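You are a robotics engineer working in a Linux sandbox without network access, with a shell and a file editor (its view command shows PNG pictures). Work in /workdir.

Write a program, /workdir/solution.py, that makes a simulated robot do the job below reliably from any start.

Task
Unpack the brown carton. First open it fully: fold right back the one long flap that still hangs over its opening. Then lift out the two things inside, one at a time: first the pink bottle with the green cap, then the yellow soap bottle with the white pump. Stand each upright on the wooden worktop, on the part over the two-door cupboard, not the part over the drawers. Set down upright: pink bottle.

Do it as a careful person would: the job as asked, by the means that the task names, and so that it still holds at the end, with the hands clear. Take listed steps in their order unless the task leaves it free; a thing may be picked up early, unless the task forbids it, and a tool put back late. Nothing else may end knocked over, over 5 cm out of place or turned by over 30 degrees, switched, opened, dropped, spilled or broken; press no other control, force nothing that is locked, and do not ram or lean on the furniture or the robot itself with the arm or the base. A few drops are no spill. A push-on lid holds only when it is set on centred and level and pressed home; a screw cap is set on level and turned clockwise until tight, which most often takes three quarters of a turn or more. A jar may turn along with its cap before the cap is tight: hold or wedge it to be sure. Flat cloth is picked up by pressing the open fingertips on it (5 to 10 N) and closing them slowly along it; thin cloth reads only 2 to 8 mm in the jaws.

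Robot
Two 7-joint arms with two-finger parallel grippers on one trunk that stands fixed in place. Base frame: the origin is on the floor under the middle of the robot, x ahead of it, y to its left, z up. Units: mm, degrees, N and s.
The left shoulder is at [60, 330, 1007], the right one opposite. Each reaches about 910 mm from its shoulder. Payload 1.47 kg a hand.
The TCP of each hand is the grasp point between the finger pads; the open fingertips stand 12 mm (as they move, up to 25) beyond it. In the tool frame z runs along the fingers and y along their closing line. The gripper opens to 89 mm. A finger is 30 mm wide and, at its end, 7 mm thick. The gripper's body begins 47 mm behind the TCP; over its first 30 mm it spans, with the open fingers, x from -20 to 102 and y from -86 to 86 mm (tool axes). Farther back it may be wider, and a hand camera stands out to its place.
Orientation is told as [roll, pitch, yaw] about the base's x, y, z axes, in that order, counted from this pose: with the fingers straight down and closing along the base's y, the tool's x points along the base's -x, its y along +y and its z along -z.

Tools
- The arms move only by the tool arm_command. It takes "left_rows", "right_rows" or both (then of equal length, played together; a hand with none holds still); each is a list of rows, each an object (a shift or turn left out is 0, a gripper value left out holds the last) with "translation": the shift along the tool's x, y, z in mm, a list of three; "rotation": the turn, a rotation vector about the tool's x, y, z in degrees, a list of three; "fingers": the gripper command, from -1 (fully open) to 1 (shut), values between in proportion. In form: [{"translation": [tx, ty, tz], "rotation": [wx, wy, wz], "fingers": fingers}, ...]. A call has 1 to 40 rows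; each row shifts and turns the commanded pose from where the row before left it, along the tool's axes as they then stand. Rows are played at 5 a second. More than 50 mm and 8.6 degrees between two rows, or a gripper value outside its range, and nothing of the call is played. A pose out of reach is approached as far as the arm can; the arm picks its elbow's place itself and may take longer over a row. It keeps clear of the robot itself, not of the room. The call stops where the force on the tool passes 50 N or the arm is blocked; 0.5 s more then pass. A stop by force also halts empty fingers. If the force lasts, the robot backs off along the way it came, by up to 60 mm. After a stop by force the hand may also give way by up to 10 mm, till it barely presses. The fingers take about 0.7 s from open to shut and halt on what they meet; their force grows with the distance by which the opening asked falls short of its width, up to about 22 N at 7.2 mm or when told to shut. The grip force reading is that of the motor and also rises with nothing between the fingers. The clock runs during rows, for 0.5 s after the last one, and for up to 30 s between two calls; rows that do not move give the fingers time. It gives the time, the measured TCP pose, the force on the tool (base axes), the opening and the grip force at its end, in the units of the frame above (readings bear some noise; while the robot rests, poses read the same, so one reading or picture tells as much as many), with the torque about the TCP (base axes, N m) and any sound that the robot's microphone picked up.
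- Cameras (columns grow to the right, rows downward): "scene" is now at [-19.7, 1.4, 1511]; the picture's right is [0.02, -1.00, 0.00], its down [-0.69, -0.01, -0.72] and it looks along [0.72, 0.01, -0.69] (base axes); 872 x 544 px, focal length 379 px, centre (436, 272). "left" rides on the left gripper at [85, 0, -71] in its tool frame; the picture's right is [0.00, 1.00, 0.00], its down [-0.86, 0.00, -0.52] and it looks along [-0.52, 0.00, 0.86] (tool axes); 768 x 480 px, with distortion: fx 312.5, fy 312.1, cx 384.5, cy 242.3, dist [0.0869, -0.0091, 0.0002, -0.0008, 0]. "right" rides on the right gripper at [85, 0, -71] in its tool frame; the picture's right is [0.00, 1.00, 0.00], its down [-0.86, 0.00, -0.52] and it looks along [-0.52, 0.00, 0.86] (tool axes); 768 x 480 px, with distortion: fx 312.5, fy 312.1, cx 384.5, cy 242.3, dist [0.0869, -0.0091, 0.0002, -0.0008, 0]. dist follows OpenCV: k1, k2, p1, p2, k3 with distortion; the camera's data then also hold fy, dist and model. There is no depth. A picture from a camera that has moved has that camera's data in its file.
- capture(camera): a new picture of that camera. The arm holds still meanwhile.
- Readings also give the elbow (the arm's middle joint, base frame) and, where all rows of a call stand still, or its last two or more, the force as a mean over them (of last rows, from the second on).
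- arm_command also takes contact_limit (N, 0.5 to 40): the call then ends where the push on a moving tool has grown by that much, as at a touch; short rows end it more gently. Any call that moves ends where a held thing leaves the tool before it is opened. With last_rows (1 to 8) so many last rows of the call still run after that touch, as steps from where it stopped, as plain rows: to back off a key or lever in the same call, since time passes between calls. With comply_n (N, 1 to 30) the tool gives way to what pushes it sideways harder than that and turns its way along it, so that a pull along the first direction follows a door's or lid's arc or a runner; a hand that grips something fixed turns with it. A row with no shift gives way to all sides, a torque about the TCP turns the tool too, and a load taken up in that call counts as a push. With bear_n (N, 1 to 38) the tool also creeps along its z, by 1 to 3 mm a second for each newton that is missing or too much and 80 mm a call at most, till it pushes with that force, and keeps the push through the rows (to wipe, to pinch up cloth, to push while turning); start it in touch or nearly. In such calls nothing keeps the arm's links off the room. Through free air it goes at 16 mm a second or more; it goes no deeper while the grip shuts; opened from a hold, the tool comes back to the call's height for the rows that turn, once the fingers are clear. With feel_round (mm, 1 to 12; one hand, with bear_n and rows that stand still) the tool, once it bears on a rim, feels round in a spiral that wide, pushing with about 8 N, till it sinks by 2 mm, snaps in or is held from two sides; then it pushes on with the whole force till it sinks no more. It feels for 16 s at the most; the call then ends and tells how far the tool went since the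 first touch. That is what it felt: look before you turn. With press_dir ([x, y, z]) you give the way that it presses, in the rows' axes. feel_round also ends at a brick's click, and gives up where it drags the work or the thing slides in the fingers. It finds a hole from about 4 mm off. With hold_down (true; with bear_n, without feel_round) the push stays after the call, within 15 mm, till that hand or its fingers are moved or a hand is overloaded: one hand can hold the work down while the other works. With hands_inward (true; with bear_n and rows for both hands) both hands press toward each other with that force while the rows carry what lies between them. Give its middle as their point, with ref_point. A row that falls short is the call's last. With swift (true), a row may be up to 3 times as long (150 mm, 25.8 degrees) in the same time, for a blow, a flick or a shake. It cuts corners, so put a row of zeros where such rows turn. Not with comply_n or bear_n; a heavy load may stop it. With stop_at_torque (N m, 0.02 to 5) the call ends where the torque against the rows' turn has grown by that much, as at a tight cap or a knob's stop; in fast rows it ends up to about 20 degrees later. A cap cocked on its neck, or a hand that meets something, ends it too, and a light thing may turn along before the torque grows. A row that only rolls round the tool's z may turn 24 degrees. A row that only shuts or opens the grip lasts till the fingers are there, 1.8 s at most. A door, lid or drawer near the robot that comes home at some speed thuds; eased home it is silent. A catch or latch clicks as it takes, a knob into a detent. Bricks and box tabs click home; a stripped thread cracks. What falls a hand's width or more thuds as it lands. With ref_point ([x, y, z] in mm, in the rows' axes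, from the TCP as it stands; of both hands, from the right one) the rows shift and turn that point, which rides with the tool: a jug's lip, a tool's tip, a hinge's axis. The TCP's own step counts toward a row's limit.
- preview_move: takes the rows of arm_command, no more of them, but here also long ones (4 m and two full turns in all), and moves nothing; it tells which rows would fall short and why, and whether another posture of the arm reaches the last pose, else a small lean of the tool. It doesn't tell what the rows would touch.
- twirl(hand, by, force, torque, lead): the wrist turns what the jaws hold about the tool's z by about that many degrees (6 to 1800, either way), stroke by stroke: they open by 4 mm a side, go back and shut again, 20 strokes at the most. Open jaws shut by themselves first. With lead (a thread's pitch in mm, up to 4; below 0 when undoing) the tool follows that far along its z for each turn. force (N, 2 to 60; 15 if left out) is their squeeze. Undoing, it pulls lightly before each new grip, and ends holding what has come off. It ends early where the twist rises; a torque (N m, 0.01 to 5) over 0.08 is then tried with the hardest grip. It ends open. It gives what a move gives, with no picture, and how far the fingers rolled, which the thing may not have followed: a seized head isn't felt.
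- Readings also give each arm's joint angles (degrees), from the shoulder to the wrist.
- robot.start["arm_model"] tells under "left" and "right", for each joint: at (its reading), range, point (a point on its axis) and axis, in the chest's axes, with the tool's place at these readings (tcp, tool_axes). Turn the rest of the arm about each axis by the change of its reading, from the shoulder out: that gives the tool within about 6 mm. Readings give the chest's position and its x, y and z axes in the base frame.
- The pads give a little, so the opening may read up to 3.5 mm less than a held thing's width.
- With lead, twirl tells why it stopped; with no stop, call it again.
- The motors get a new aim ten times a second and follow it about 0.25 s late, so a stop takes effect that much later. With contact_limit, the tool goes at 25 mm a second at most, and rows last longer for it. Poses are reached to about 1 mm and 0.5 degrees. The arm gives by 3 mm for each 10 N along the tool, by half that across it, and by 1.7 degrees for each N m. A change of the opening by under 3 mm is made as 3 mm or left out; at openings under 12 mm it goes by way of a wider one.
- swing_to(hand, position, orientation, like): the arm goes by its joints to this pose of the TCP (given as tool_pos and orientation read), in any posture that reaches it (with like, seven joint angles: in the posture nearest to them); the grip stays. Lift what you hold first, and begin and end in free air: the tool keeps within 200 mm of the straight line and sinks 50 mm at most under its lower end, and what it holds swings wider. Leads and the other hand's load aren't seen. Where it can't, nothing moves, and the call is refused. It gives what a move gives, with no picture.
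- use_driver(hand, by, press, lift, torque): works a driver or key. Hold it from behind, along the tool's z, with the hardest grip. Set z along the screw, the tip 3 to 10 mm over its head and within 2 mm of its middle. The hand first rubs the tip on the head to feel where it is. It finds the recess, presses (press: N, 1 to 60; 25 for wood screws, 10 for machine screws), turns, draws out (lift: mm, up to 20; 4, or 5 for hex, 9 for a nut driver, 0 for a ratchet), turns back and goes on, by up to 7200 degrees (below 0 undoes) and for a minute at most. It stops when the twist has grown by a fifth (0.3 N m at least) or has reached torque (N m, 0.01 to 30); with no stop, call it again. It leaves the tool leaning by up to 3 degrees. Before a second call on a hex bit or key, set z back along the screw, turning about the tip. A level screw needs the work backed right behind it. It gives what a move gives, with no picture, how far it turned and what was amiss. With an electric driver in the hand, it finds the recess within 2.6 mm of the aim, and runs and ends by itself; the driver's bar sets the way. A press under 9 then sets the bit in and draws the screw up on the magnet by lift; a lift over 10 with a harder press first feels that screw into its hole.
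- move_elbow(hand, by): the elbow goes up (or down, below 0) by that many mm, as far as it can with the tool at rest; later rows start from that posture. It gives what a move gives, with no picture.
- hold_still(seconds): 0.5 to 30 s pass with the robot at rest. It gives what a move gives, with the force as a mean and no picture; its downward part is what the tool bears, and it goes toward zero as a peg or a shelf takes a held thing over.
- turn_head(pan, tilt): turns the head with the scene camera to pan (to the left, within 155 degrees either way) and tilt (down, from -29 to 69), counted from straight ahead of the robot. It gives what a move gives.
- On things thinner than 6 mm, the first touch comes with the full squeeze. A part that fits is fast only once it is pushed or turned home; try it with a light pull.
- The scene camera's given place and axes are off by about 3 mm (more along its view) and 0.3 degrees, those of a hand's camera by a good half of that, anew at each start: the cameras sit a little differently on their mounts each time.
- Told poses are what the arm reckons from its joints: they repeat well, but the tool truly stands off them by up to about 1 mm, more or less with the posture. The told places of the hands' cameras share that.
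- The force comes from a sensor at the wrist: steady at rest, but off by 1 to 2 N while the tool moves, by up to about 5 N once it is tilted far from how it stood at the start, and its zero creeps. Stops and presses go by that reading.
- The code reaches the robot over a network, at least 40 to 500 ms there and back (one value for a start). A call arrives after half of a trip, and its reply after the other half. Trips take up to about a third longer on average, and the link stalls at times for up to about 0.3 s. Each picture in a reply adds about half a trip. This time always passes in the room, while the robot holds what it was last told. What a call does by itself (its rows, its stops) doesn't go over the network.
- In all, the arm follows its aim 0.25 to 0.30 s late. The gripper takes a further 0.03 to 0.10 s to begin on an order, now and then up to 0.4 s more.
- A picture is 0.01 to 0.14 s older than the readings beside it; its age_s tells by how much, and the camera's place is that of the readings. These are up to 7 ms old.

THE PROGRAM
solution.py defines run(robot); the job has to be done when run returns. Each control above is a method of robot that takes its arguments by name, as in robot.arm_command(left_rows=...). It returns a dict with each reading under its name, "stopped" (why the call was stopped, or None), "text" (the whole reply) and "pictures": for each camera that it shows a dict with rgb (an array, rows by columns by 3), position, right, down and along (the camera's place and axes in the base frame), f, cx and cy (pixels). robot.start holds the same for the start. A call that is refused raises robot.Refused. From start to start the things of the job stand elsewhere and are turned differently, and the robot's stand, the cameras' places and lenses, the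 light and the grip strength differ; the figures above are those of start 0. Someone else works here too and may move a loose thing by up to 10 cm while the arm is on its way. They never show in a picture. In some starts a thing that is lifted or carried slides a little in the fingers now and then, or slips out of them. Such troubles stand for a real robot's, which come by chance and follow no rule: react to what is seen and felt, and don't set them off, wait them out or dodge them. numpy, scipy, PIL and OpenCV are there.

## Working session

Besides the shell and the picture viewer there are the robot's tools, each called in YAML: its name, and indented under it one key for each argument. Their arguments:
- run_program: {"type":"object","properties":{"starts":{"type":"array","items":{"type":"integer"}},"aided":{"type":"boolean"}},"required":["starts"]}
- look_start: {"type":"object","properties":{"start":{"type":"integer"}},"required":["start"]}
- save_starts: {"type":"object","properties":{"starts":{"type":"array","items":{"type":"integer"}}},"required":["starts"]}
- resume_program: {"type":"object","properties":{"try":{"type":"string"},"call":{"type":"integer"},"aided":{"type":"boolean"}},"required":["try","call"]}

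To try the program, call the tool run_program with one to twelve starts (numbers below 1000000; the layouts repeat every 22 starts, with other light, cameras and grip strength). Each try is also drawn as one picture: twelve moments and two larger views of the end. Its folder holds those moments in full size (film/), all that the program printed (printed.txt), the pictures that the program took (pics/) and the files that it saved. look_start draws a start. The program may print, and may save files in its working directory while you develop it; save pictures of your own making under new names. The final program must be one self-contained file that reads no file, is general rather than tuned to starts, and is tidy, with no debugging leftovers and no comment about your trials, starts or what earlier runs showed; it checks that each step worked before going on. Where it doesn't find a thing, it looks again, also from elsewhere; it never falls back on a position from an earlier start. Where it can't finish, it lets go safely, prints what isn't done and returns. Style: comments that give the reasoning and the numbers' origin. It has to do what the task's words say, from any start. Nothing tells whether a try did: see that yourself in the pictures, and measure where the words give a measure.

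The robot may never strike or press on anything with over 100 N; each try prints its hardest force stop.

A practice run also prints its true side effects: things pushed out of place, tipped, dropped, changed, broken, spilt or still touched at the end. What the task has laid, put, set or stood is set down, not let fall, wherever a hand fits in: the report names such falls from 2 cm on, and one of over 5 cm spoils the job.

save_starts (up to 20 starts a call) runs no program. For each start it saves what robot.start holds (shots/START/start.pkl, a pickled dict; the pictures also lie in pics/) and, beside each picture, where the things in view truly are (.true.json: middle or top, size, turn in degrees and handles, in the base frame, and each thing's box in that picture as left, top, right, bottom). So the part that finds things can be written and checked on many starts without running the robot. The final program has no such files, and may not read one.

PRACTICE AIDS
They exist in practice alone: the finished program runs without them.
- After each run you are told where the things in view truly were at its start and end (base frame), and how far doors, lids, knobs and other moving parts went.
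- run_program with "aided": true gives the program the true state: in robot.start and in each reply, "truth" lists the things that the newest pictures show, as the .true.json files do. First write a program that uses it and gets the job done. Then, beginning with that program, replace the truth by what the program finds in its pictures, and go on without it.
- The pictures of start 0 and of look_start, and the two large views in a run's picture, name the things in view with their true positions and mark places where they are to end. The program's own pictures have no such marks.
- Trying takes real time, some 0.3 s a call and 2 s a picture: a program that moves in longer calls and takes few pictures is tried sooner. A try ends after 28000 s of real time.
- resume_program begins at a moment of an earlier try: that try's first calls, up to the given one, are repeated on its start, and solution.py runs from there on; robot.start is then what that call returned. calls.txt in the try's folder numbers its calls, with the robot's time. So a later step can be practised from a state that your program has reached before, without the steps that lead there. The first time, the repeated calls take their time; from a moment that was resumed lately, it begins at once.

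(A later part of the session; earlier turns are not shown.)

```bash
cd /workdir; cat src/c_find.py
```

```text
# ---------------------------------------------------------------------------------------------
# Finding the carton and the bottles
# ---------------------------------------------------------------------------------------------

# Overlap over union below which a fit isn't believed. A true carton, cap or pump gives over 0.9.
# A body gives about 0.8, as labels and highlights lack its colour.
GOOD_CARTON, GOOD_TOP, GOOD_BODY = 0.8, 0.72, 0.66
# The same for a fallen bottle's score over its whole area, which is about 0.6 with the label up.
GOOD_FALLEN = 0.38


def carton_quality(view, carton):
    """How well the carton's outline fits, from 0 to 1. Its dark opening isn't counted."""
    opening = carton.to_base(box((-carton.HALF_X, carton.HALF_X), (-carton.HALF_Y, carton.HALF_Y),
                                 [carton.RIM]))
    mask = np.maximum(view.mask("board"), view.draw([opening]) / np.float32(255))
    return Match(view, mask, carton.solids(), 10).quality(carton.solids())


def fit_carton(views, guess, steps):
    """Refine a carton. steps maps the fields that may change to the size of their likely error."""
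    matches = [Match(view, view.mask("board"), guess.solids(), 70) for view in views]

    def changed(values):
        return replace(guess, **dict(zip(steps, values)))

    def score(values):
        solids = changed(values).solids()
        return sum(match.score(solids) for match in matches)

    return changed(climb(score, [getattr(guess, k) for k in steps], list(steps.values()), 3))


def fit_flap(views, carton):
    """Measure the flap's angle. From one side two angles look alike, so it takes two pictures."""
    matches = [Match(view, view.mask("board"), carton.solids(), 70) for view in views]
    tried = [replace(carton, flap=angle) for angle in range(24, 181, 3)]
    return max(tried, key=lambda c: sum(match.score(c.solids()) for match in matches))


def find_carton(view, like):
    """The carton in one picture, with height and flap like the given one's; None if not seen."""
    best, best_quality = None, GOOD_CARTON
    for _, pixel in view.blobs(view.mask("board"), least=800)[:3]:
        x, y, _ = view.on_level(pixel, like.z + 0.7 * like.RIM)
        if not 300 < x < 1200 or abs(y) > 800:
            continue
        for yaw in (0, -25, 25):
            carton = fit_carton([view], replace(like, x=x, y=y, yaw=yaw), dict(x=30, y=30, yaw=10))
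            quality = carton_quality(view, carton)
            if quality > best_quality:
                best, best_quality = carton, quality
            if best_quality > 0.9:
                return best
    return best


def fit_top(views, guess, any_yaw=False):
    """Refine a standing bottle's place and turn on its cap or pump; gives (bottle, quality)."""
    kind = guess.kind
    tops = [Match(view, view.mask(kind.top_colour), guess.top, 40) for view in views]

    def changed(values):
        x, y, yaw = values
        return Bottle(kind, guess.foot + (x, y, 0), turn(UP, yaw) @ guess.axes)

    def score(values):
        top = changed(values).top
        return sum(match.score(top) for match in tops)

    best = climb(score, [0, 0, 0], [4, 4, 6])
    if any_yaw:
        # A tab or a spout draws the fit only from nearby, so try the whole circle. The tab is
        # tiny, so the oval body has a say too.
        body = Match(views[0], views[0].mask(kind.body_colour), changed(best).body, 40)
        circle = [(best[0], best[1], yaw) for yaw in range(-180, 180, 6)]
        best = max(circle, key=lambda v: score(v) + body.score(changed(v).body, changed(v).top))
        best = climb(score, best, [3, 3, 4])
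    bottle = changed(best)
    return bottle, min(match.quality(bottle.top) for match in tops)


def find_bottle(view, kind, carton):
    """The bottle of this kind that stands in the carton; None if it isn't seen."""
    floor = carton.z + carton.FLOOR
    best, best_quality = None, GOOD_TOP
    for _, pixel in view.blobs(view.mask(kind.top_colour)):
        crown = view.on_level(pixel, floor + kind.height - 8)     # a patch's middle lies lower
        if carton.contains(crown):
            guess = Bottle(kind, np.array([crown[0], crown[1], floor]), carton.axes)
            bottle, quality = fit_top([view], guess, any_yaw=True)
            if quality > best_quality:
                best, best_quality = bottle, quality
    return best


def fit_held(view, as_taken, height, closing):
    """How a held bottle has slid and swung since it was taken; gives (slide, swing, quality)."""
    match = Match(view, view.mask(as_taken.kind.body_colour), as_taken.body, 40)

    def score(values):
        bottle = slid(as_taken, *values, height, closing)
        return match.score(bottle.body, bottle.top)

    start = max(([s, a] for s in (0, 15, 30) for a in range(-24, 25, 4)), key=score)
    slide, swing = climb(score, start, [6, 2])
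    bottle = slid(as_taken, slide, swing, height, closing)
    return slide, swing, match.quality(bottle.body, bottle.top)


def fit_sunk(view, expected):
    """How far a top lies under its expected place, by its size in the holding hand's picture."""
    match = Match(view, view.mask(expected.kind.top_colour), expected.top, 40)

    def score(shift):
        return match.score(replace(expected, foot=expected.to_base(shift)).top)

    return -climb(score, [0, 0, -10], [1.5, 1.5, 8], 3)[2]


def stands(view, expected):
    """Does the bottle's body show upright at about this place?"""
    match = Match(view, view.mask(expected.kind.body_colour), expected.body, 60)

    def shifted(values):
        bottle = replace(expected, foot=expected.foot + (*values, 0))
        return bottle.body, bottle.top

    best = climb(lambda values: match.score(*shifted(values)), [0, 0], [10, 10])
    return np.linalg.norm(best) < 30 and match.quality(*shifted(best)) > 0.5


def fit_fallen(view, lie, pixel, z):
    """Fit a bottle that rests like this about a pixel; gives (score, state)."""
    kind = lie.kind
    middle = 0.4 * kind.height * np.cos(np.radians(lie.slope))

    def state(values):
        x, y, heading = values
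        return np.array([*((x, y) - middle * turn(UP, heading)[:2, 0]), z, heading, lie.slope])

    x, y, _ = view.on_level(pixel, z + 0.4 * kind.height - 0.6 * middle)
    guess = lie.bottle(state((x, y, 0)))
    # White may be the label, or something else: it counts for little either way.
    colour = np.maximum(view.mask(kind.body_colour), 0.6 * view.mask("white"))
    body, top = (Match(view, mask, guess.body, 200) for mask in (colour, view.mask(kind.top_colour)))

    def score(values):
        """In pixels, so that different lies can be compared."""
        bottle = lie.bottle(state(values))
        return body.area * (body.score(bottle.body, bottle.top) + top.score(bottle.top))

    starts = [max(product((x - 40, x, x + 40), (y - 40, y, y + 40), [heading]), key=score)
              for heading in range(0, 360, 45)]
    best = max((climb(score, start, [15, 15, 15], 3) for start in starts), key=score)
    return score(best), state(best)


def find_fallen(view, kind, z):
    """A bottle loose on the worktop, as (lie, state); None if it doesn't show well."""
    fits = [(*fit_fallen(view, lie, pixel, z), lie) for lie in LIES if lie.kind is kind
            for _, pixel in view.blobs(view.mask(kind.body_colour), least=300)[:2]]
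    if not fits:
        return None
    score, state, lie = max(fits, key=lambda fit: fit[0])
    bottle = lie.bottle(state)
    share = score / max(np.count_nonzero(view.draw(bottle.body + bottle.top)), 1)
    return (lie, state) if share > GOOD_FALLEN else None


# ---------------------------------------------------------------------------------------------
# The worktop
# ---------------------------------------------------------------------------------------------

SLAB, OVERHANG = 42.0, 20.0        # the worktop's thickness, and its lip beyond the doors


def front_edge(view, z):
    """The worktop's front edge as the line x = offset + slope * y; None if it isn't seen.

    What shows best is the slab's lower edge, where the white fronts turn into wood.
    """
    wood, xs = view.mask("wood"), np.arange(300, 800, 2.0)
    found = []
    for slope in np.arange(-0.2, 0.21, 0.01):
        points = grid(xs, np.arange(-450, 650, 10.0), z - SLAB)
        points[..., 0] += slope * points[..., 1]
        share = view.sample(wood, points).mean(axis=1)
        rise = share[6:] - share[:-6]
        found.append((rise.max(), xs[3 + rise.argmax()], slope))
    rise, offset, slope = max(found)
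    return (offset, slope) if rise > 0.3 else None


def cupboard_span(view, z, edge):
    """The two ends (y) of the two-door cupboard; None if it isn't seen.

    Its middle lies between two upright handles close together, which drawers don't have. The next
    gap that runs down the whole front is where it ends, and its other door is as wide.
    """
    ys, depths = np.arange(-800, 900, 3.0), np.arange(80, 600, 6.0)
    y, depth = np.meshgrid(ys, depths)
    light = view.sample(view.light, np.dstack([edge[0] + OVERHANG + edge[1] * y, y, z - depth]))
    lines = cv2.morphologyEx(light, cv2.MORPH_BLACKHAT, np.ones((1, 9), np.uint8))
    lines = cv2.dilate(lines, np.ones((1, 3), np.uint8))
    gaps = np.percentile(lines, 30, axis=0)
    handles = np.percentile(lines[depths < 250], 30, axis=0) - np.median(lines[depths > 350], axis=0)
    apart = ys[None, :] - ys[:, None]
    pairs = np.minimum(handles[None, :], handles[:, None]) * ((apart > 50) & (apart < 160))
    first, second = np.unravel_index(pairs.argmax(), pairs.shape)
    middle = (ys[first] + ys[second]) / 2
    gaps = gaps * (np.abs(np.abs(ys - middle) - 425) < 175)       # a door is 250 to 600 wide
    if pairs.max() < 0.1 or gaps.max() < 0.03:
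        return None
    half = abs(ys[gaps.argmax()] - middle)
    return middle - half, middle + half


class Worktop:
    """A map of the worktop over the cupboard: where the wood is bare, how high things may stand."""

    CELL, DEPTH = 4.0, 440.0       # the arms don't reach farther back than that

    def __init__(self, z, edge, span):
        self.z = z
        front = edge[0] + edge[1] * np.array(span)
        self.points = grid(np.arange(front.min() - 20, front.max() + self.DEPTH, self.CELL),
                           np.arange(span[0] - 20, span[1] + 20, self.CELL), z)
        x, y = self.points[..., 0], self.points[..., 1]
        # How far each cell lies from the front edge and the two ends.
        self.setback = np.min([x - edge[0] - edge[1] * y, y - span[0], span[1] - y], axis=0)
        self.inside = (self.setback > 0) & (x < x.max())
        self.bare = np.zeros(x.shape, bool)
        self.height = np.zeros(x.shape, np.float32)

    def update(self, view, known):
        """Take in a picture from the head, with some known solids; what is hidden stays as it was."""
        wood = cv2.medianBlur(view.mask("wood"), 5)
        seen = view.sample(view.valid, self.points) > 0.99
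        self.bare[seen] = view.sample(wood, self.points)[seen] > 0.5
        # A thing ends below the first line of sight over it that meets wood or a known solid.
        past = np.maximum(wood, cv2.dilate(view.draw(known), np.ones((9, 9))) / np.float32(255))
        # The edges are known to about 15 mm, and what shows beyond them doesn't stand there.
        standing, height = (self.setback > 15) & ~self.bare, np.zeros_like(self.height)
        for level in range(10, 320, 10):
            height[standing] = level
            standing = standing & (view.sample(past, self.points + level * UP) < 0.5)
        self.height[seen] = height[seen]

    def flatten(self, points):
        """Note that a bottle lies here, so that the patches under it are flat or have gone.

        From one side a flat card looks as high as it's long. Nothing flat here is 160 mm long.
        """
        _, patches = cv2.connectedComponents((self.widened() > 0).astype(np.uint8))
        self.height[np.isin(patches, patches[self.cells(points)]) & (self.height < 160)] = 0

    def block(self, point):
        """Note that something was felt here."""
        self.inside &= np.linalg.norm(self.points - point, axis=2) > 50

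    def cells(self, points):
        index = np.round((points[..., :2] - self.points[0, 0, :2]) / self.CELL).astype(int)
        index = np.clip(index, 0, np.array(self.bare.shape) - 1)
        return index[..., 0], index[..., 1]

    def bears(self, point):
        """Could a thing lie there? The worktop goes on over the drawers, but is mapped no farther."""
        return self.setback[self.cells(point)] > 0

    def room(self, carton):
        """Each cell's distance from the nearest thing, edge or overhanging flap."""
        free = (self.bare & self.inside).astype(np.uint8)
        for solid in carton.solids():
            rows, columns = self.cells(solid)
            cv2.fillConvexPoly(free, cv2.convexHull(np.int32(np.column_stack([columns, rows]))), 0)
        return cv2.distanceTransform(free, cv2.DIST_L2, cv2.DIST_MASK_PRECISE) * self.CELL

    def widened(self):
        """The heights, with each thing taken 12 mm wider all round."""
        return cv2.dilate(self.height, np.ones((7, 7), np.uint8))

    def headroom(self, points):
        """How far the lowest of these points stays over the things there."""
        return float(np.min(points[:, 2] - self.z - self.widened()[self.cells(points)]))
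```

```bash
cd /workdir; cat src/d_arm.py
```

```text
# ---------------------------------------------------------------------------------------------
# The arms
# ---------------------------------------------------------------------------------------------

FULL_OPENING = 88.7
# From the arm model: the wrist's middle lies 247 behind the TCP and 76 off the tool's axis, and
# the outstretched arm holds it 649 from the shoulder. 636 leaves the elbow a little bent.
WRIST_BACK, WRIST_ASIDE, STRETCH = 246.7, 76.0, 636.0


class Arm:
    """One arm. A pose is (position of the TCP, matrix with the tool's axes as columns)."""

    def __init__(self, robot, readings, name):
        self.robot, self.readings, self.name = robot, readings, name
        self.shoulder = np.array(readings["chest position"]) + (60, 330 * SIDE[name], 0)

    @property
    def position(self):
        return np.array(self.readings[self.name + "_tool_pos"], float)

    @property
    def axes(self):
        told = Rotation.from_euler("xyz", self.readings[self.name + "_orientation"], degrees=True)
        return told.as_matrix() @ np.diag([-1.0, 1.0, -1.0])

    @property
    def opening(self):
        return self.readings[self.name + "_opening"]

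    def fingers(self):
        return [solid @ self.axes.T + self.position for solid in finger_solids(self.opening)]

    def solids(self):
        """The whole arm, generously, as it hides things from the head."""
        ball = drum((0.6, 0.6, -0.85), (1, 1, -0.3), (1, 1, 0.3), (0.6, 0.6, 0.85))
        joints = [self.shoulder + 90 * ball, self.readings[self.name + "_elbow"] + 90 * ball,
                  self.position - WRIST_BACK * self.axes[:, 2] + 115 * ball,
                  self.position + self.axes @ (20, 0, -90) + 95 * ball]
        return [np.vstack(link) for link in zip(joints, joints[1:])] + self.fingers()

    def reaches(self, position, axes):
        span = position - WRIST_BACK * axes[:, 2] - self.shoulder
        along = span @ axes[:, 2]
        return np.hypot(along, np.linalg.norm(span - along * axes[:, 2]) - WRIST_ASIDE) < STRETCH

    def at_ease(self, point, heading):
        """The wrist has room as long as the fingers point roughly away from the shoulder."""
        return abs(wrap(heading - bearing(point - self.shoulder))) < 65

    def play(self, rows, **options):
        """Play any number of rows; tells why the arm stopped early, or None."""
        for first in range(0, len(rows), 40):
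            self.readings.update(self.robot.arm_command(
                **{self.name + "_rows": rows[first:first + 40]}, **options))
            if self.readings["stopped"]:
                break
        return self.readings["stopped"]

    def rows(self, poses, step, turn_step):
        """Rows that lead straight from pose to pose, by up to so many mm and degrees each."""
        here, axes = self.position, self.axes
        rows = []
        for there, new_axes in poses:
            spin = Rotation.from_matrix(axes.T @ new_axes).as_rotvec(degrees=True)
            count = int(max(np.linalg.norm(there - here) / step, np.linalg.norm(spin) / turn_step)) + 1
            for _ in range(count):
                rows.append({"translation": ((there - here) @ axes / count).tolist(),
                             "rotation": (spin / count).tolist()})
                axes = axes @ turn(spin, 1 / count)
            here = there
        return rows

    def can_follow(self, poses):
        """Ask the robot whether its joints and its own body allow this way."""
        try:
            reply = self.robot.preview_move(**{self.name + "_rows": self.rows(poses, 1000, 180)})
        except self.robot.Refused:
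            return False
        return "fall short" not in reply["text"]

    def move(self, poses, step=40.0, opening=None, **options):
        rows = self.rows(poses, step, 8)
        if opening is not None:
            rows[0]["fingers"] = 1 - 2 * opening / FULL_OPENING
        return self.play(rows, **options)

    def travel(self, poses, **options):
        """A move through free air, which has to arrive."""
        stopped = self.move(poses, **options)
        if stopped or np.linalg.norm(self.position - poses[-1][0]) > 15:
            raise GiveUp(f"the {self.name} hand didn't get there: {stopped or 'out of reach'}")

    def set_opening(self, opening):
        self.play([{"fingers": 1 - 2 * opening / FULL_OPENING}] * 2)

    def back_off(self, distance, **options):
        """Draw the fingers back the way they point."""
        return self.move([(self.position - distance * self.axes[:, 2], self.axes)], 20, **options)

    def resting_place(self):
        """Ahead of the shoulder, over everything on the worktop and out of the head's view."""
        return self.shoulder + (270, 70 * SIDE[self.name], 243)

    def get_ready(self):
        """Roll the camera to the far side, where it stays on top as the fingers tilt forward."""
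        self.travel([(self.resting_place(), self.axes)])
        # The last joint has room for the half turn only this way round.
        roll = -SIDE[self.name] * (180 + SIDE[self.name] * wrap(180 - bearing(self.axes[:, 0])))
        self.play([{"rotation": [0, 0, roll / 9]}] * 9)
        self.rest()

    def rest(self):
        place = self.resting_place()
        risen = self.position + np.clip(place[2] - 60 - self.position[2], 0, None) * UP
        first = [(risen, self.axes)] if self.reaches(risen, self.axes) else []
        self.travel(first + [(place, tool_axes(0, 30))])


# ---------------------------------------------------------------------------------------------
# Planning: how to take hold of a bottle, how to carry it and where to stand it
# ---------------------------------------------------------------------------------------------

@dataclass
class Grip:
    """How a kind of bottle is taken. Only its top is in reach of the fingers in the carton."""
    kind: Kind
    hand: str               # the one on the bottle's side of the carton
    headings: tuple         # of the fingers, from the bottle's x axis, the best first
    tilts: range            # of the fingers, from straight down, the best first
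    height: float           # of the pinched point over the bottle's foot
    pinch: tuple            # where that point lies in the tool frame
    width: float            # of the part that is pinched
    opening: float          # on the way in


# The cap is pinched from the side, well away from the tab that flips its lid.
PINK_GRIP = Grip(PINK, "left", headings=(-52, -62, -75, 55, 70, 128, 118, 105, -125, -110),
                 tilts=range(35, 61, 3), height=187, pinch=(2, 0, 17), width=40, opening=70)
# The collar is pinched, not the head, which is the pump; the spout lies between the fingers. They
# open only a little, as their knuckles come close to the carton's wall.
SOAP_GRIP = Grip(SOAP, "right", headings=(50, 43, 35, 27, 20, 230, 215, 200),
                 tilts=range(12, 35, 2), height=129, pinch=(-6, 0, 18), width=30, opening=42)

STAND_OFF = 60.0            # the last look is taken this far back along the fingers
CLEAR_OF = 70.0             # drawn back that far, the fingers have left the bottle
WIDER = 14.0                # outside the carton there's room to open that much more


def plan_grasp(arm, grip, bottle, carton):
    """The pose in which to shut the fingers: in reach, and with the hand clear of the board."""
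    hand = hand_points(grip.opening)
    pinch = bottle.to_base(grip.height * UP)
    options = []
    for rank, offset in enumerate(grip.headings):
        if not arm.at_ease(pinch, bottle.yaw + offset):
            continue
        for tilt in grip.tilts:
            axes = tool_axes(bottle.yaw + offset, tilt)
            way = [pinch - axes @ grip.pinch - back * axes[:, 2] for back in (0, 30, STAND_OFF)]
            if all(arm.reaches(position, axes) for position in way):
                gap = min(carton.distance(hand @ axes.T + position).min() for position in way)
                if gap > -2:        # the models are that much on the safe side
                    options.append((min(gap, 6) - 0.5 * rank - 0.1 * tilt, (way[0], axes)))
    if not options:
        raise GiveUp(f"there's no room for the fingers at the {grip.kind.name}")
    return max(options, key=lambda option: option[0])[1]


class Hold:
    """A bottle as it sits in a hand."""

    def __init__(self, arm, grip, bottle, pose):
        position, axes = pose
        self.arm, self.grip = arm, grip
        self.as_taken = Bottle(bottle.kind, (bottle.foot - position) @ axes, axes.T @ bottle.axes)
        self.slide = self.swing = 0.0
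        self.sunk_at_first = 0.0        # the hand camera's error, as measured before the lift

    @property
    def firm(self):
        """Is anything between the fingers? The thinnest part that they can catch is 24 wide."""
        return 18 < self.arm.opening < self.grip.width + 6

    def in_tool(self):
        return slid(self.as_taken, self.slide, self.swing, self.grip.height, np.array([0, 1, 0]))

    def in_base(self, bottle):
        arm = self.arm
        return Bottle(bottle.kind, arm.position + arm.axes @ bottle.foot, arm.axes @ bottle.axes)

    @property
    def bottle(self):
        return self.in_base(self.in_tool())

    def pose_for(self, foot, axes):
        """The tool's pose that has the bottle's foot there and gives it those axes."""
        held = self.in_tool()
        axes = axes @ held.axes.T
        return foot - axes @ held.foot, axes

    def carried(self, foot, yaw):
        """As upright, but leaning toward the shoulder by the least that brings it into reach."""
        away = foot - self.arm.shoulder
        pivot = unit(np.cross(away, UP))
        for angle in np.arange(0, 30, 0.5):
            # Leaning lowers the foot's edge, which is made up for.
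            raised = foot + self.grip.kind.half_length * np.sin(np.radians(angle)) * UP
            pose = self.pose_for(raised, turn(pivot, angle) @ turn(UP, yaw))
            if self.arm.reaches(*pose):
                break
        return pose

    def way(self, start, end, yaws):
        """Poses 35 mm apart that take the foot along a straight line, turning it between yaws."""
        shares = np.linspace(0, 1, int(np.linalg.norm(end - start) / 35) + 2)[1:]
        return [self.carried(start + k * (end - start), yaws[0] + k * wrap(yaws[1] - yaws[0]))
                for k in shares]


def plan_place(hold, start, worktop, carton):
    """Where to stand the bottle, as (foot, yaw): on bare wood, with room all round it."""
    arm, grip, kind = hold.arm, hold.grip, hold.grip.kind
    room = worktop.room(carton)
    outline = ring(kind.half_length, kind.half_width, 0)
    options = []
    for point in worktop.points[::2, ::2][room[::2, ::2] > 30]:
        for aside in (0, 15, -15, 40, -40, 70, -70):
            # Best is the narrow side to the head, which then sees how the bottle hangs.
            for yaw in bearing(point) + aside + np.array([0, 180]):
                position, axes = hold.pose_for(point + 50 * UP, turn(UP, yaw))
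                if not (arm.at_ease(point, bearing(axes[:, 0])) and arm.reaches(position, axes)):
                    continue
                margin = room[worktop.cells(point + outline @ turn(UP, yaw).T)].min()
                if margin >= 8:
                    # Room counts most, up to 30 mm. In case the bottle should fall, the way is
                    # best short and the place a bottle's length back from the edge.
                    merit = (min(margin, 30) - 0.4 * abs(aside)
                             - 0.08 * np.linalg.norm((point - start)[:2])
                             + 0.1 * min(worktop.setback[worktop.cells(point)], kind.height))
                    options.append((merit, point, yaw))
    hand = hand_points(grip.opening + WIDER)
    for _, foot, yaw in sorted(options, key=lambda option: -option[0]):
        position, axes = hold.pose_for(foot, turn(UP, yaw))
        shifts = [0 * UP, 40 * UP, 80 * UP, -STAND_OFF * axes[:, 2]]
        swept = np.vstack([hand @ axes.T + position + shift for shift in shifts])
        if worktop.headroom(swept) > 10 and carton.distance(swept).min() > 10:
            return foot, yaw
    raise GiveUp(f"there's no free place in reach for the {kind.name}")


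@dataclass
class Handling:
    """The tool's poses for one handling of a lying bottle, and the state that it's left in."""
    approach: tuple
    contact: tuple
    way: list
    retreat: list
    goal: np.ndarray


class Righting:
    """Plans how a lying bottle is stood up again.

    The pads give way to about 0.25 N m, and a level bottle hangs on its top with up to 0.3. So its
    foot stays on the worktop until it's steep, and the hand turns along with it. Where there's no
    room or reach for that, it's first slid aside under the fingertips.
    """

    HOVER = 20.0            # of the foot over the worktop, before it's felt down
    RUN_UP = 120.0          # the hand comes in along the fingers from that far

    def __init__(self, arm, grip, lie, worktop, carton):
        self.arm, self.lie, self.worktop, self.carton = arm, lie, worktop, carton
        # The fingertips reach 10 mm past the bottle's axis, which lies 22 over the worktop.
        self.grip = replace(grip, height=lie.height, width=lie.width, opening=lie.width + 22,
                            pinch=(0, 0, 14))
        # The wrist's middle may lie to any side of the tool's axis.
        wrist = drum((60, 60, -200), (126, 126, -WRIST_BACK), (70, 70, -310))
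        self.hand = np.vstack([hand_points(self.grip.opening)[::3], wrist])
        kind = lie.kind
        self.skin = np.vstack(kind.top + [ring(kind.half_length - 6, kind.half_width - 6, height)
                                          for height in np.arange(8, 0.65 * kind.height, 15)])
        roomy = worktop.room(carton) > kind.half_length + 8
        self.places = worktop.points[::5, ::5][roomy[::5, ::5]]

    def plan(self, start):
        self.worktop.flatten(self.lie.bottle(start).to_base(self.skin))
        for options in (self.raisings(start), self.slides(start)):
            for option in islice(options, 15):
                if self.arm.can_follow([option.approach, option.contact, *option.way, *option.retreat]):
                    return option
        raise GiveUp(f"the {self.lie.kind.name} lies where it can't be stood up")

    def clear(self, points, over, beside):
        return self.worktop.headroom(points) > over and self.carton.distance(points).min() > beside

    def hand_fits(self, poses):
        return (all(self.arm.reaches(*pose) for pose in poses)
                and all(self.clear(self.hand @ axes.T + position, 0, 6) for position, axes in poses))

    def bottle_fits(self, states):
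        """It may pass over the map's lowest level, which is also that of shadows."""
        return all(self.clear(self.lie.bottle(state).to_base(self.skin), -15, 0) for state in states)

    def run_up(self, position, axes):
        return [(position - back * axes[:, 2], axes) for back in np.linspace(self.RUN_UP, 0, 4)]

    def retreat(self, position, axes):
        """Back along the fingers, then up over the carton and a standing bottle."""
        back = position - CLEAR_OF * axes[:, 2]
        return [(back, axes), (np.append(back[:2], self.carton.z + 250), axes)]

    def raisings(self, start):
        """Ways to stand it on a free place, those that shift and turn it least first."""
        lie, lying = self.lie, self.lie.bottle(start)
        pinch, along = lying.to_base(lie.height * UP), turn(UP, start[3])[:, 0]
        grasps = []
        for cant, lean in product(lie.cants, lie.leans):
            axes = turn(along, cant) @ tool_axes(start[3] + 180 * (lean < 0), abs(lean))
            way_in = self.run_up(pinch - axes @ self.grip.pinch, axes)
            if self.hand_fits(way_in):
                # A steep hand at the end keeps the wrist high and clear of things.
                grasps.append((lean + 2 * abs(cant), way_in))
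        distances = np.linalg.norm(self.places[:, :2] - start[:2], axis=1)
        options = product(grasps, np.argsort(distances)[:60:4], range(-180, 181, 45))
        shares = np.linspace(0, 1, 13)[1:]
        for (_, way_in), place, spin in sorted(
                options, key=lambda o: o[0][0] + distances[o[1]] + abs(o[2]) / 2):
            goal = np.array([*self.places[place], start[3] + spin, 90])
            hold, standing = Hold(self.arm, self.grip, lying, way_in[-1]), lie.bottle(goal)
            end = hold.pose_for(standing.foot, standing.axes)
            if not self.hand_fits([end] + self.retreat(*end)):
                continue
            # It rises evenly, but shifts and turns mostly once its foot is off the wood.
            states = start + np.outer(shares ** 2, goal - start)
            states[:, 4] = start[4] + shares * (90 - start[4])
            states[:, 2] += self.HOVER * ramp(states[:, 4], 50, 75)
            way = [hold.pose_for(b.foot, b.axes) for b in map(lie.bottle, states)]
            if self.hand_fits(way) and self.bottle_fits(states[1:]):
                yield Handling(way_in[0], way_in[-1], way, self.retreat(*end), goal)

    def slides(self, start):
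        """Ways to slide it to where it can be raised, short ones toward the shoulder first."""
        spot = self.lie.bottle(start).to_base(0.35 * self.lie.kind.height * UP)
        spot[2] += spot[2] - start[2]       # on top of the body, over its centre of mass
        outward = bearing(spot - self.arm.shoulder)
        for far, direction in product(range(30, 220, 30), (180, 150, 210, 120, 240, 90, 270)):
            shift = far * turn(UP, outward + direction)[:, 0]
            states = [start + (*(share * shift), 0, 0) for share in (0.25, 0.5, 0.75, 1)]
            if (self.worktop.setback[self.worktop.cells(spot + shift)] < 45
                    or not self.bottle_fits(states) or not any(self.raisings(states[-1]))):
                continue
            for aside, tilt in product((0, 30, -30), (30, 45, 60)):
                axes = tool_axes(outward + aside, tilt)
                position = spot - axes @ (-15, 0, 24)       # the shut fingertips' lower edge
                way_in = self.run_up(position, axes)
                way = [(position + share * shift, axes) for share in (0.5, 1)]
                if self.hand_fits(way_in + way + self.retreat(*way[-1])):
                    yield Handling(way_in[0], way_in[-1], way, self.retreat(*way[-1]), states[-1])
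                    break
```

```bash
cd /workdir; cat src/e_job.py
```

```text
# ---------------------------------------------------------------------------------------------
# The job
# ---------------------------------------------------------------------------------------------

HEAD_TILT = 42.0            # shows the worktop, the fronts under it and a lifted bottle
FOLDED_BACK = 155.0         # the flap's stop is at 170, and its angle is measured to about 8
SAFE_SLIDE = 10.0           # a third of the cap's length, and thrice the error of its measure
ATTEMPTS = 5


class Job:
    def __init__(self, robot):
        self.robot, self.readings = robot, dict(robot.start)
        self.arms = {name: Arm(robot, self.readings, name) for name in SIDE}
        # At the start the hand cameras see much of the worktop, which gives their colour casts.
        self.casts = {name: View(robot.start["pictures"][name]).cast for name in SIDE}
        self.head_error = np.zeros(3)
        self.carton = Carton(0, 0, USUAL_WORKTOP, 0, 35)
        self.worktop = None
        self.hold = None            # while the fingers are shut on a bottle
        self.taken_from = None      # that bottle as it stood in the carton
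        self.placed = {}            # by name, the bottles that stand on the worktop
        self.to_do = ["open the carton"] + [f"stand the {k.name} on the worktop" for k in (PINK, SOAP)]

    def do(self):
        for arm in self.arms.values():
            arm.get_ready()
        self.search_carton()
        self.open_carton()
        self.to_do.pop(0)
        for grip in (PINK_GRIP, SOAP_GRIP):
            self.unpack(grip)
            self.to_do.pop(0)
            self.check_placed()

    # ----- Looking -----

    def look(self, camera):
        view = View(self.robot.capture(camera=camera)["pictures"][camera], self.casts.get(camera))
        self.casts[camera] = view.cast
        if camera == "scene":
            view.origin -= self.head_error
        else:
            view.hide(self.arms[camera].fingers())
        return view

    def head_views(self):
        """A picture straight ahead and, as long as more are asked for, from other directions."""
        for pan, tilt in ((0, HEAD_TILT), (20, HEAD_TILT + 8), (-20, HEAD_TILT - 8)):
            if np.abs(np.array(self.readings["head pan, tilt"]) - (pan, tilt)).max() > 1:
                self.readings.update(self.robot.turn_head(pan=pan, tilt=tilt))
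            yield self.look("scene")

    def search_carton(self):
        """Find the carton roughly: with the head, or failing that with a hand from above."""
        for view in self.head_views():
            if self.see_carton(view):
                return
        for arm in self.arms.values():
            arm.travel([(arm.shoulder + (420, -200 * SIDE[arm.name], 300), tool_axes(0, 60))])
            view = self.look(arm.name)
            arm.rest()
            if self.see_carton(view):
                return
        raise GiveUp("the carton can't be found")

    def see_carton(self, view, free_height=False):
        """Bring the carton's place up to date from this picture; tells whether it shows in it."""
        steps = dict(x=6, y=6, yaw=2, **(dict(z=5) if free_height else {}))
        carton = fit_carton([view], self.carton, steps)
        if carton_quality(view, carton) < GOOD_CARTON:
            carton = find_carton(view, self.carton)
            if carton is None:
                return False
        self.carton = carton
        return True

    def measure_carton(self, arm):
        """Look down on the carton until it is seen where it was expected; gives the picture."""
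        for _ in range(ATTEMPTS):
            expected = self.carton
            arm.travel([(expected.to_base([-50, -10, 360]), tool_axes(expected.yaw + 20, 55))],
                       opening=FULL_OPENING)
            view = self.look(arm.name)
            if not self.see_carton(view, free_height=True):
                arm.rest()
                self.search_carton()
            elif np.linalg.norm(self.carton.foot - expected.foot) < 30:
                return view
        raise GiveUp("the carton can't be measured")

    def align_head(self, view):
        """The hand camera is near and the head far, so what they differ by is the head's error."""
        error = fit_carton([view], self.carton, dict(x=5, y=5)).foot - self.carton.foot
        if np.linalg.norm(error) < 20:
            self.head_error += error
            view.origin -= error

    def survey(self):
        """Map the worktop and check on the carton, with both arms at rest."""
        for view in self.head_views():
            if not self.see_carton(view):
                continue
            edge = front_edge(view, self.carton.z)
            span = edge and cupboard_span(view, self.carton.z, edge)
            if span:
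                self.worktop = Worktop(self.carton.z, edge, span)
            if self.worktop:
                self.worktop.update(view, self.carton.solids())
                return view
        raise GiveUp("the carton or the cupboard can't be made out")

    # ----- The flap -----

    def open_carton(self):
        arm = self.arms["right"]
        for _ in range(ATTEMPTS):
            self.measure_carton(arm)
            if not self.push_flap(arm):
                continue
            self.carton = replace(self.carton, flap=Carton.OPEN)
            from_above = self.measure_carton(arm)
            arm.rest()
            from_head = next(self.head_views())
            self.align_head(from_head)
            self.carton = fit_flap([from_above, from_head], self.carton)
            if self.carton.flap > FOLDED_BACK:
                self.carton = replace(self.carton, flap=Carton.OPEN)
                return
        raise GiveUp("the flap won't fold back")

    def push_flap(self, arm):
        """Sweep the flap over with the shut fingertips; False if the carton has moved meanwhile.

        The fingers come from behind it, between the two bottles, and follow its arc, so that they
        don't rub on it and drag the light carton along.
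        """
        carton = self.carton
        axes = tool_axes(carton.yaw + 20, 55)
        corners = box((-15, 15), (-7, 7), [24]) @ axes.T
        hinge, out = carton.to_base([carton.HALF_X, -8, carton.RIM + 2]), carton.axes[:, 0]

        def against(angle, radius=52):
            """The pose with a fingertip's corner on the inner face, two thirds of the way up."""
            a = np.radians(angle)
            along, normal = np.sin(a) * UP - np.cos(a) * out, np.cos(a) * UP + np.sin(a) * out
            return hinge + radius * along - 1.5 * normal - corners[np.argmax(corners @ normal)], axes

        first = max(carton.flap - 15, 20)
        start = against(first, 60)[0]
        arm.travel([(start - 30 * out - 70 * axes[:, 2], axes)], opening=0)
        if (not self.see_carton(self.look(arm.name))
                or np.linalg.norm(self.carton.foot - carton.foot) > 8):
            return False
        sweep = [against(angle) for angle in np.arange(first + 10, 161, 10)]
        if not (arm.move([(start - 20 * out + 10 * UP, axes), (start, axes)], step=15)
                or sweep and arm.move(sweep, step=12)):
            # The carton slides at 3 N, so the flap's stop is felt for with less.
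            arm.move([against(carton.OPEN + 6)], step=1.5, contact_limit=2)
        arm.travel([(arm.position + 40 * UP - 10 * out, axes)])
        return True

    # ----- The bottles -----

    def unpack(self, grip):
        arm = self.arms[grip.hand]
        self.survey()
        for attempt in range(ATTEMPTS):
            found = self.reach_for(arm, grip)
            if found is None:
                continue
            bottle, pose = found
            foot, yaw = plan_place(Hold(arm, grip, bottle, pose), bottle.foot, self.worktop, self.carton)
            if not (self.take(arm, grip, bottle, pose) and self.lift(attempt == ATTEMPTS - 1)):
                self.release()
                continue
            try:
                return self.deliver(foot, yaw)
            except Fell as trouble:
                print(f"Looking for it, as {trouble}.")
                self.release(WIDER)
                # If it isn't on the worktop, it may have dropped back into the carton.
                if self.stand_up(grip, foot):
                    return
        raise GiveUp(f"the {grip.kind.name} can't be got out of the carton")

    def look_inside(self, arm, grip):
        """Find a bottle in the carton from above, trying several sides; gives (bottle, picture)."""
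        for aside, back in ((0, 50), (-25, 90), (25, 20)):
            carton = self.carton
            axes = tool_axes(carton.yaw + grip.headings[0] + aside, 50)
            position = carton.to_base([0, 50 * SIDE[arm.name], 0]) - back * axes[:, 2]
            position[2] = carton.z + 330
            arm.travel([(position, axes)], opening=grip.opening)
            view = self.look(arm.name)
            if not self.see_carton(view):
                arm.rest()
                self.survey()
                continue
            bottle = find_bottle(view, grip.kind, self.carton)
            if bottle is not None:
                return bottle, view
        raise GiveUp(f"the {grip.kind.name} isn't seen standing in the carton")

    def reach_for(self, arm, grip):
        """Bring the hand up to the bottle; gives (bottle, grasp), or None if it has moved."""
        bottle, from_above = self.look_inside(arm, grip)
        position, axes = plan_grasp(arm, grip, bottle, self.carton)
        arm.travel([(position - STAND_OFF * axes[:, 2], axes)])
        close_up = self.look(arm.name)
        seen, quality = fit_top([close_up], bottle)
        if quality < GOOD_TOP or np.linalg.norm(seen.foot - bottle.foot) > 7:
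            arm.back_off(40)
            return None
        bottle, _ = fit_top([from_above, close_up], seen)
        return bottle, (bottle.to_base(grip.height * UP) - axes @ grip.pinch, axes)

    def take(self, arm, grip, bottle, pose):
        """Go in by feel and shut the fingers; tells whether they hold the part that was meant."""
        self.hold, self.taken_from = Hold(arm, grip, bottle, pose), bottle
        arm.move([pose], step=10, contact_limit=3)
        if np.linalg.norm(arm.position - pose[0]) > 6:
            return False
        self.hold = Hold(arm, grip, bottle, (arm.position, arm.axes))
        arm.set_opening(0)
        return abs(arm.opening - grip.width) <= 3

    def sunk(self):
        """How far the held bottle has slid down, as the hand itself can tell."""
        hold = self.hold
        if hold.grip.kind is PINK:
            view = self.look(hold.arm.name)
            return fit_sunk(view, hold.in_base(hold.as_taken)) - hold.sunk_at_first
        # The white pump doesn't stand out from the room, but its head is 6 mm thinner than the
        # collar: the jaws close by that much once the collar has left them, some 20 mm down.
        return 22.0 if hold.arm.opening < hold.grip.width - 3 else 0.0

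    @property
    def carrying_height(self):
        """Of the foot: over the flaps' tips by more than one slide."""
        return self.carton.z + Carton.TOP + 25

    def lift(self, last_try):
        """Raise the bottle straight out of the carton; tells whether it's out and well held.

        The hold is checked once it bears the weight, and again before the bottle leaves the
        carton. One that has slid hangs from the pads' ends, where the next jolt would lose it.
        """
        hold, stood = self.hold, self.taken_from
        hold.sunk_at_first = self.sunk()
        way = hold.way(stood.foot + 50 * UP, np.append(stood.foot[:2], self.carrying_height),
                       (stood.yaw, stood.yaw))
        for leg in ([hold.carried(stood.foot + h * UP, stood.yaw) for h in (7, 15, 30, 50)], way):
            stopped = hold.arm.move(leg, step=50)
            if not hold.firm:
                print(f"The {stood.kind.name} slipped out of the fingers; taking it again.")
                return False
            hold.slide = self.sunk()
            if stopped or hold.slide > SAFE_SLIDE and not last_try:
                print(f"The {stood.kind.name} isn't held well; standing it back for a new hold.")
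                self.put_back()
                return False
        return True

    def see_hold(self):
        """Measure how the bottle hangs in the fingers."""
        hold, view = self.hold, self.look("scene")
        view.hide(hold.arm.fingers(), margin=1)
        as_taken = hold.in_base(hold.as_taken)
        slide, swing, quality = fit_held(view, as_taken, hold.grip.height, hold.arm.axes[:, 1])
        # From its wide side the label breaks up the outline, and a swing looks like a slide.
        edge_on = abs(wrap(2 * (as_taken.yaw - bearing(as_taken.foot - view.origin)))) < 2 * 25
        if not edge_on or quality < GOOD_BODY:
            slide, swing = self.sunk(), hold.swing
        # Less than 7 mm and 4.5 degrees is within the error of these measures.
        hold.slide = slide if slide > 7 else 0.0
        hold.swing = swing if abs(swing) > 4.5 else 0.0

    def check_hold(self):
        if not self.hold.firm:
            raise Fell(f"the {self.hold.grip.kind.name} slipped out of the fingers")

    def carry(self, poses):
        stopped = self.hold.arm.move(poses, step=50)
        self.check_hold()
        if stopped:
            raise GiveUp(f"the {self.hold.grip.kind.name} met something on its way: {stopped}")

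    def carry_to(self, foot, yaw):
        """Take the bottle across at carrying height and down to 40 mm over that place.

        It can't slide as far as that and stay in the fingers, so only the rest is felt for.
        """
        hold, now = self.hold, self.hold.bottle
        low = foot + 40 * UP
        if np.linalg.norm((now.foot - foot)[:2]) > 25:
            start, end = (np.append(p[:2], self.carrying_height) for p in (now.foot, foot))
            # Each corner is given twice, so that the arm doesn't cut it.
            self.carry(hold.way(now.foot, start, (now.yaw, now.yaw))
                       + hold.way(start, end, (now.yaw, yaw)) + [hold.carried(end, yaw)]
                       + hold.way(end, low, (yaw, yaw)))
        elif now.foot[2] > low[2]:
            self.carry(hold.way(np.append(foot[:2], now.foot[2]), low, (yaw, yaw)))

    def deliver(self, foot, yaw):
        hold, arm = self.hold, self.hold.arm
        # Someone may have put a thing on the place since it was chosen.
        view = self.look("scene")
        view.hide(arm.solids() + hold.bottle.body + self.carton.solids(), margin=6)
        self.worktop.update(view, self.carton.solids())
        for _ in range(ATTEMPTS):
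            if self.worktop.room(self.carton)[self.worktop.cells(foot)] > hold.grip.kind.half_width:
                if self.set_down(foot, yaw):
                    break
                self.worktop.block(foot)
            foot, yaw = plan_place(hold, hold.bottle.foot, self.worktop, self.carton)
        else:
            raise GiveUp(f"no place on the worktop takes the {hold.grip.kind.name}")
        self.release(WIDER)
        arm.rest()
        self.placed[hold.grip.kind.name] = Bottle(hold.grip.kind, foot, turn(UP, yaw))

    def set_down(self, foot, yaw):
        """Stand the bottle there by feel; False if it comes down on something in the way."""
        hold, arm = self.hold, self.hold.arm
        self.carry_to(foot, yaw)
        for _ in range(4):
            self.see_hold()
            gap = hold.bottle.foot[2] - foot[2]
            if hold.bottle.tilt > 3 and gap > 15:
                self.carry([hold.carried(foot + gap * UP, yaw)])
            if self.feel_down(lambda height: hold.carried(foot + height * UP, yaw), gap):
                if hold.bottle.foot[2] - foot[2] < 10:
                    return True
        return False

    def feel_down(self, pose_at, gap):
        """Lower the held bottle through a gap and up to 12 mm more; tells whether it touched."""
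        # The arm stops 0.25 s late, so the last millimetres go at 6 mm a second.
        heights = [*np.arange(gap - 3, 10, -3.0), *np.arange(min(gap, 10), min(gap, 0) - 12, -1.2)]
        touched = self.hold.arm.move([pose_at(height) for height in heights], contact_limit=2.5)
        self.check_hold()
        return bool(touched)

    def put_back(self):
        """Stand the bottle where it was taken from, and let go."""
        with suppress(Fell):        # it's then looked for like any other time
            self.set_down(self.taken_from.foot, self.taken_from.yaw)
        self.release()

    def release(self, wider=0):
        if self.hold is not None:
            hold, self.hold = self.hold, None
            hold.arm.set_opening(hold.grip.opening + wider)
            hold.arm.back_off(CLEAR_OF)

    # ----- A fallen bottle -----

    def stand_up(self, grip, near):
        """Get a bottle that fell near there to stand; False if it isn't on the worktop."""
        arm, kind = self.arms[grip.hand], grip.kind
        for attempt in range(ATTEMPTS + 1):
            arm.rest()
            from_head = next(self.head_views())
            self.see_carton(from_head)
            found = self.search_worktop(arm, kind, near)
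            if found is None:
                return False
            lie, state = found
            bottle = lie.bottle(state)
            if lie.slope == 90:
                arm.rest()
                if self.worktop.setback[self.worktop.cells(bottle.foot)] < kind.half_width:
                    raise GiveUp(f"the {kind.name} has landed beside the cupboard's worktop")
                self.placed[kind.name] = bottle
                return True
            if attempt < ATTEMPTS:
                from_head.hide(bottle.body + bottle.top, margin=5)
                self.worktop.update(from_head, self.carton.solids() + bottle.body + bottle.top)
                righting = Righting(arm, grip, lie, self.worktop, self.carton)
                handling = righting.plan(state)
                if handling.goal[4] == 90:
                    self.raise_bottle(righting, bottle, handling)
                else:
                    self.slide_bottle(arm, handling)
                near = lie.bottle(handling.goal).to_base(kind.height / 2 * UP)
        raise GiveUp(f"the {kind.name} won't be stood up")

    def search_worktop(self, arm, kind, near):
        """Look down there, then on all sides of it; gives (lie, state) or None."""
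        for shift in ((0, 0), (0, 130), (-130, 0), (0, -130), (130, 60)):
            target = near[:2] + shift * np.array([1, SIDE[arm.name]])
            # Only a bottle near the picture's middle is measured well enough to be taken.
            for _ in range(2):
                axes = tool_axes(bearing(target - arm.shoulder[:2]), 45)
                arm.move([(np.append(target - 70 * axes[:2, 2], self.carton.z + 310), axes)],
                         opening=FULL_OPENING)
                view = self.look(arm.name)
                view.hide(self.carton.solids())
                found = find_fallen(view, kind, self.carton.z)
                if found is None:
                    break
                middle = found[0].bottle(found[1]).to_base(0.4 * kind.height * UP)
                if not self.worktop.bears(middle):
                    break
                if np.linalg.norm(middle[:2] - target) < 140:
                    return found
                target = middle[:2]
        return None

    def slide_bottle(self, arm, handling):
        """Press the shut fingertips on the lying bottle and draw it along the worktop."""
        position, axes = handling.contact
        arm.travel([handling.approach, (position - 20 * axes[:, 2] + 8 * UP, axes)], opening=0)
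        if arm.move([(position + 8 * UP, axes), (position - 12 * UP, axes)], step=3, contact_limit=3):
            # With 8 N the pads hold on the bottle better than the bottle does on the wood.
            shift = handling.way[-1][0] - position
            arm.move([(arm.position + shift, axes)], step=8, bear_n=8, press_dir=(-UP @ axes).tolist())
        arm.move([(arm.position + 20 * UP, axes)] + handling.retreat[1:])

    def raise_bottle(self, righting, bottle, handling):
        """Pinch the lying bottle, swing it up on its foot and stand it down."""
        arm, way = righting.arm, handling.way
        position, axes = handling.contact
        arm.travel([handling.approach, (position - 40 * axes[:, 2], axes)],
                   opening=righting.grip.opening)
        if self.take(arm, righting.grip, bottle, handling.contact):
            # The bottle's weight and its rubbing on the wood come to less than 6 N.
            stopped = arm.move(way, step=20, contact_limit=10)
            if stopped and self.hold.firm:
                reached = np.argmin([np.linalg.norm(pose[0] - arm.position) for pose in way])
                arm.move(way[:reached][::-1] + [handling.contact], step=20, contact_limit=10)
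            elif not stopped:
                position, axes = way[-1]
                with suppress(Fell):
                    self.feel_down(lambda height: (position + (height - Righting.HOVER) * UP, axes),
                                   Righting.HOVER)
        self.release()
        arm.move([(np.append(arm.position[:2], handling.retreat[-1][0][2]), arm.axes)])

    # ----- The end -----

    def check_placed(self):
        """With the hands clear, see that what has been put down so far still stands."""
        for grip in (PINK_GRIP, SOAP_GRIP):
            bottle = self.placed.get(grip.kind.name)
            if bottle and not stands(next(self.head_views()), bottle):
                self.to_do.insert(0, f"stand the {grip.kind.name} on the worktop")
                if not self.stand_up(grip, bottle.foot):
                    raise GiveUp(f"the {grip.kind.name} isn't seen where it was put")
                self.to_do.pop(0)

    def let_go(self):
        """After a failure: stand what is held back in the carton and take the hands away."""
        steps = [self.release] + [arm.rest for arm in self.arms.values()]
        if self.hold is not None and self.hold.firm:
            steps.insert(0, self.put_back)
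        for step in steps:
            try:
                step()
            except (GiveUp, self.robot.Refused) as trouble:
                print(f"While letting go: {trouble}.")


def run(robot):
    job = Job(robot)
    try:
        job.do()
        print("Done: the carton is open and both bottles stand on the worktop over the cupboard.")
    except (GiveUp, robot.Refused) as trouble:
        job.let_go()
        print(f"Stopped, as {trouble}. Not done: {'; '.join(job.to_do)}.")
```

```bash
cd /workdir; cat dev/logwrap.py; echo ------; cat dev/dropdata2.py; echo -----; cat dev/brief.sh; ls runs | tail -30
```

```text
# ---- dev logging ----
_run = run
def run(robot):
    import sys, time
    np.set_printoptions(precision=1, suppress=True, linewidth=250)
    log = open('log.txt', 'w', buffering=1)
    def who():
        f = sys._getframe(2); n = []
        while f and len(n) < 4:
            if f.f_code.co_name not in ('play', 'move', 'travel', 'look', 'w', 'run', 'do'): n.append(f.f_code.co_name)
            f = f.f_back
        return '<'.join(n[:2])
    class R:
        start = robot.start; Refused = robot.Refused
        def __getattr__(s, name):
            def w(**k):
                r = getattr(robot, name)(**k)
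                h = 'left' if 'left_rows' in k else 'right' if 'right_rows' in k else None
                if h: print(who(), h[0], len(k[h + '_rows']), 't', r['time_s'], r[h + '_tool_pos'], r[h + '_orientation'], 'F', r[h + '_force'], 'op', r[h + '_opening'], 'q', np.round(r[h + '_joint angles']).astype(int), (r['stopped'] or '')[:110], file=log)
                else: print(who(), name, k, file=log)
                return r
            return w
    def spy(name, show):
        f = globals()[name]
        def w(*a, **k):
            t = time.process_time(); r = f(*a, **k); print('    ', name, show(r, *a), f'{time.process_time() - t:.2f}s', file=log); return r
        globals()[name] = w
    B = lambda b: None if b is None else f'{b.foot} yaw {b.yaw:.1f}'
    C = lambda c: None if c is None else np.array([c.x, c.y, c.z, c.yaw, c.flap])
    spy('carton_quality', lambda r, v, c: f'{C(c)} {r:.2f}')
    spy('fit_flap', lambda r, *a: C(r))
    spy('fit_top', lambda r, *a: f'{B(r[0])} {r[1]:.2f}')
    spy('fit_held', lambda r, *a: np.round(r, 2).tolist())
    spy('fit_sunk', lambda r, *a: round(r, 1))
    spy('stands', lambda r, *a: r)
    spy('front_edge', lambda r, *a: np.round(r, 2).tolist() if r else r)
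    spy('cupboard_span', lambda r, *a: np.array(r))
    spy('plan_grasp', lambda r, arm, g, b, c: f'{r[0]} heading {bearing(r[1][:, 0]):.0f} tilt {np.degrees(np.arccos(-r[1][2, 2])):.0f} gap {c.distance(hand_points(g.opening) @ r[1].T + r[0]).min():.1f}')
    spy('plan_place', lambda r, h, s, w, c: f'{r[0]} yaw {r[1]:.0f} room {w.room(c)[w.cells(r[0])]:.0f}')
    _run(R())
------


# ---- dev: let each bottle go in its descent, and save pictures with the truth ----
import pickle, os
def run(robot):
    np.set_printoptions(precision=0, suppress=True, linewidth=250)
    rng = np.random.default_rng(int.from_bytes(os.urandom(4), 'little'))
    job = Job(robot); n = [0]
    def shot(cam, tag):
        r = robot.capture(camera=cam); pic = dict(r['pictures'][cam]); pic['png'] = cv2.imencode('.png', np.asarray(pic.pop('rgb')))[1]
        t = r['truth']; t = t['things'] if isinstance(t, dict) else t; t = {x['name']: x for x in t}
        pickle.dump(dict(pic=pic, truth=t, read={k: v for k, v in job.readings.items() if k not in ('pictures', 'truth')},
                         carton=vars(job.carton), worktop=job.worktop and vars(job.worktop), casts=job.casts, head_error=job.head_error), open(f'{n[0]:02d}_{tag}_{cam}.pkl', 'wb')); n[0] += 1
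        return t
    def carry(poses):
        arm = job.hold.arm; play = arm.play; k = int(rng.integers(2, 6))
        def cut(rows, **o):
            rows = rows[:len(rows) - k + 2]; rows[-2]['fingers'] = 1 - 2 * (job.hold.grip.width + 12) / FULL_OPENING
            return play(rows, **o)
        arm.play = cut; arm.move(poses, step=50); arm.play = play
        print('drop', k, 'over', job.hold.bottle.foot, 'yaw', round(job.hold.bottle.yaw)); job.release(WIDER)
        raise GiveUp('dropped')
    job.carry = carry
    shot('scene', 'first')
    for arm in job.arms.values(): arm.get_ready()
    job.search_carton(); job.open_carton(); shot('scene', 'opened')
    for grip, name, top in ((PINK_GRIP, 'conditioner bottle', 'conditioner bottle flip lid'), (SOAP_GRIP, 'hand soap bottle', 'soap pump')):
        arm = job.arms[grip.hand]
        try: job.unpack(grip)
        except GiveUp as e: pass
        arm.rest(); t = shot('scene', 'fallen')
        if name in t:
            c = np.array(t[name]['centre'])
            if c[2] > 850:
                ax = tool_axes(bearing(c - arm.shoulder), 45); p = np.array([c[0], c[1], 1160]) - 70 * ax[:, 2] * (1, 1, 0)
                arm.move([(p, ax)], opening=80); t = {**t, **shot(arm.name, 'above')}; arm.rest()
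            print(name, c, 'tilt', t[name]['tilt'], 'yaw', t[name]['yaw'], t.get(top, {}).get('centre'))
        else: print(name, 'not seen')
-----
#!/bin/bash
# brief.sh RUNPREFIX : one compact line per try
for d in /workdir/runs/$1_*; do echo "== $(basename $d) $(grep -v '^$' $d/printed.txt | grep -v '^Done' | cut -c1-60 | tr '\n' '|')"; grep -E 'fit_held|fit_sunk|stands False|set_down<.* t |left the tool|^lift<.* r ' $d/log.txt | sed -E 's/ +fit_held / H/; s/ +fit_sunk /s/; s/ [0-9.]+s$//; s/^([a-z_]+)<[a-z_]+ . [0-9]+ t [0-9.]+ \[[^,]*,[^,]*, ([0-9]+)[.0-9]*\].*op ([0-9.]+) .*left the tool.*/LOST:\1 z\2/; s/^set_down<[a-z_]+ . [0-9]+ t [0-9.]+ \[[^,]*,[^,]*, ([0-9.]+)\].*op ([0-9.]+) q [^]]*\] *(stopped)?.*/DOWN z\1 op\2 \3/; s/^lift<.* op ([0-9]+).*/o\1/; /^carry/d' | tr '\n' ' '; echo; done
016_start115
016_start116
016_start117
016_start118
016_start119
017_start120
017_start121
017_start122
017_start123
017_start124
017_start125
017_start126
017_start127
017_start128
017_start129
017_start130
017_start131
018_start105
019_start105
020_start132
020_start133
020_start134
020_start135
020_start136
020_start137
020_start138
020_start139
020_start140
020_start141
021_start105
```

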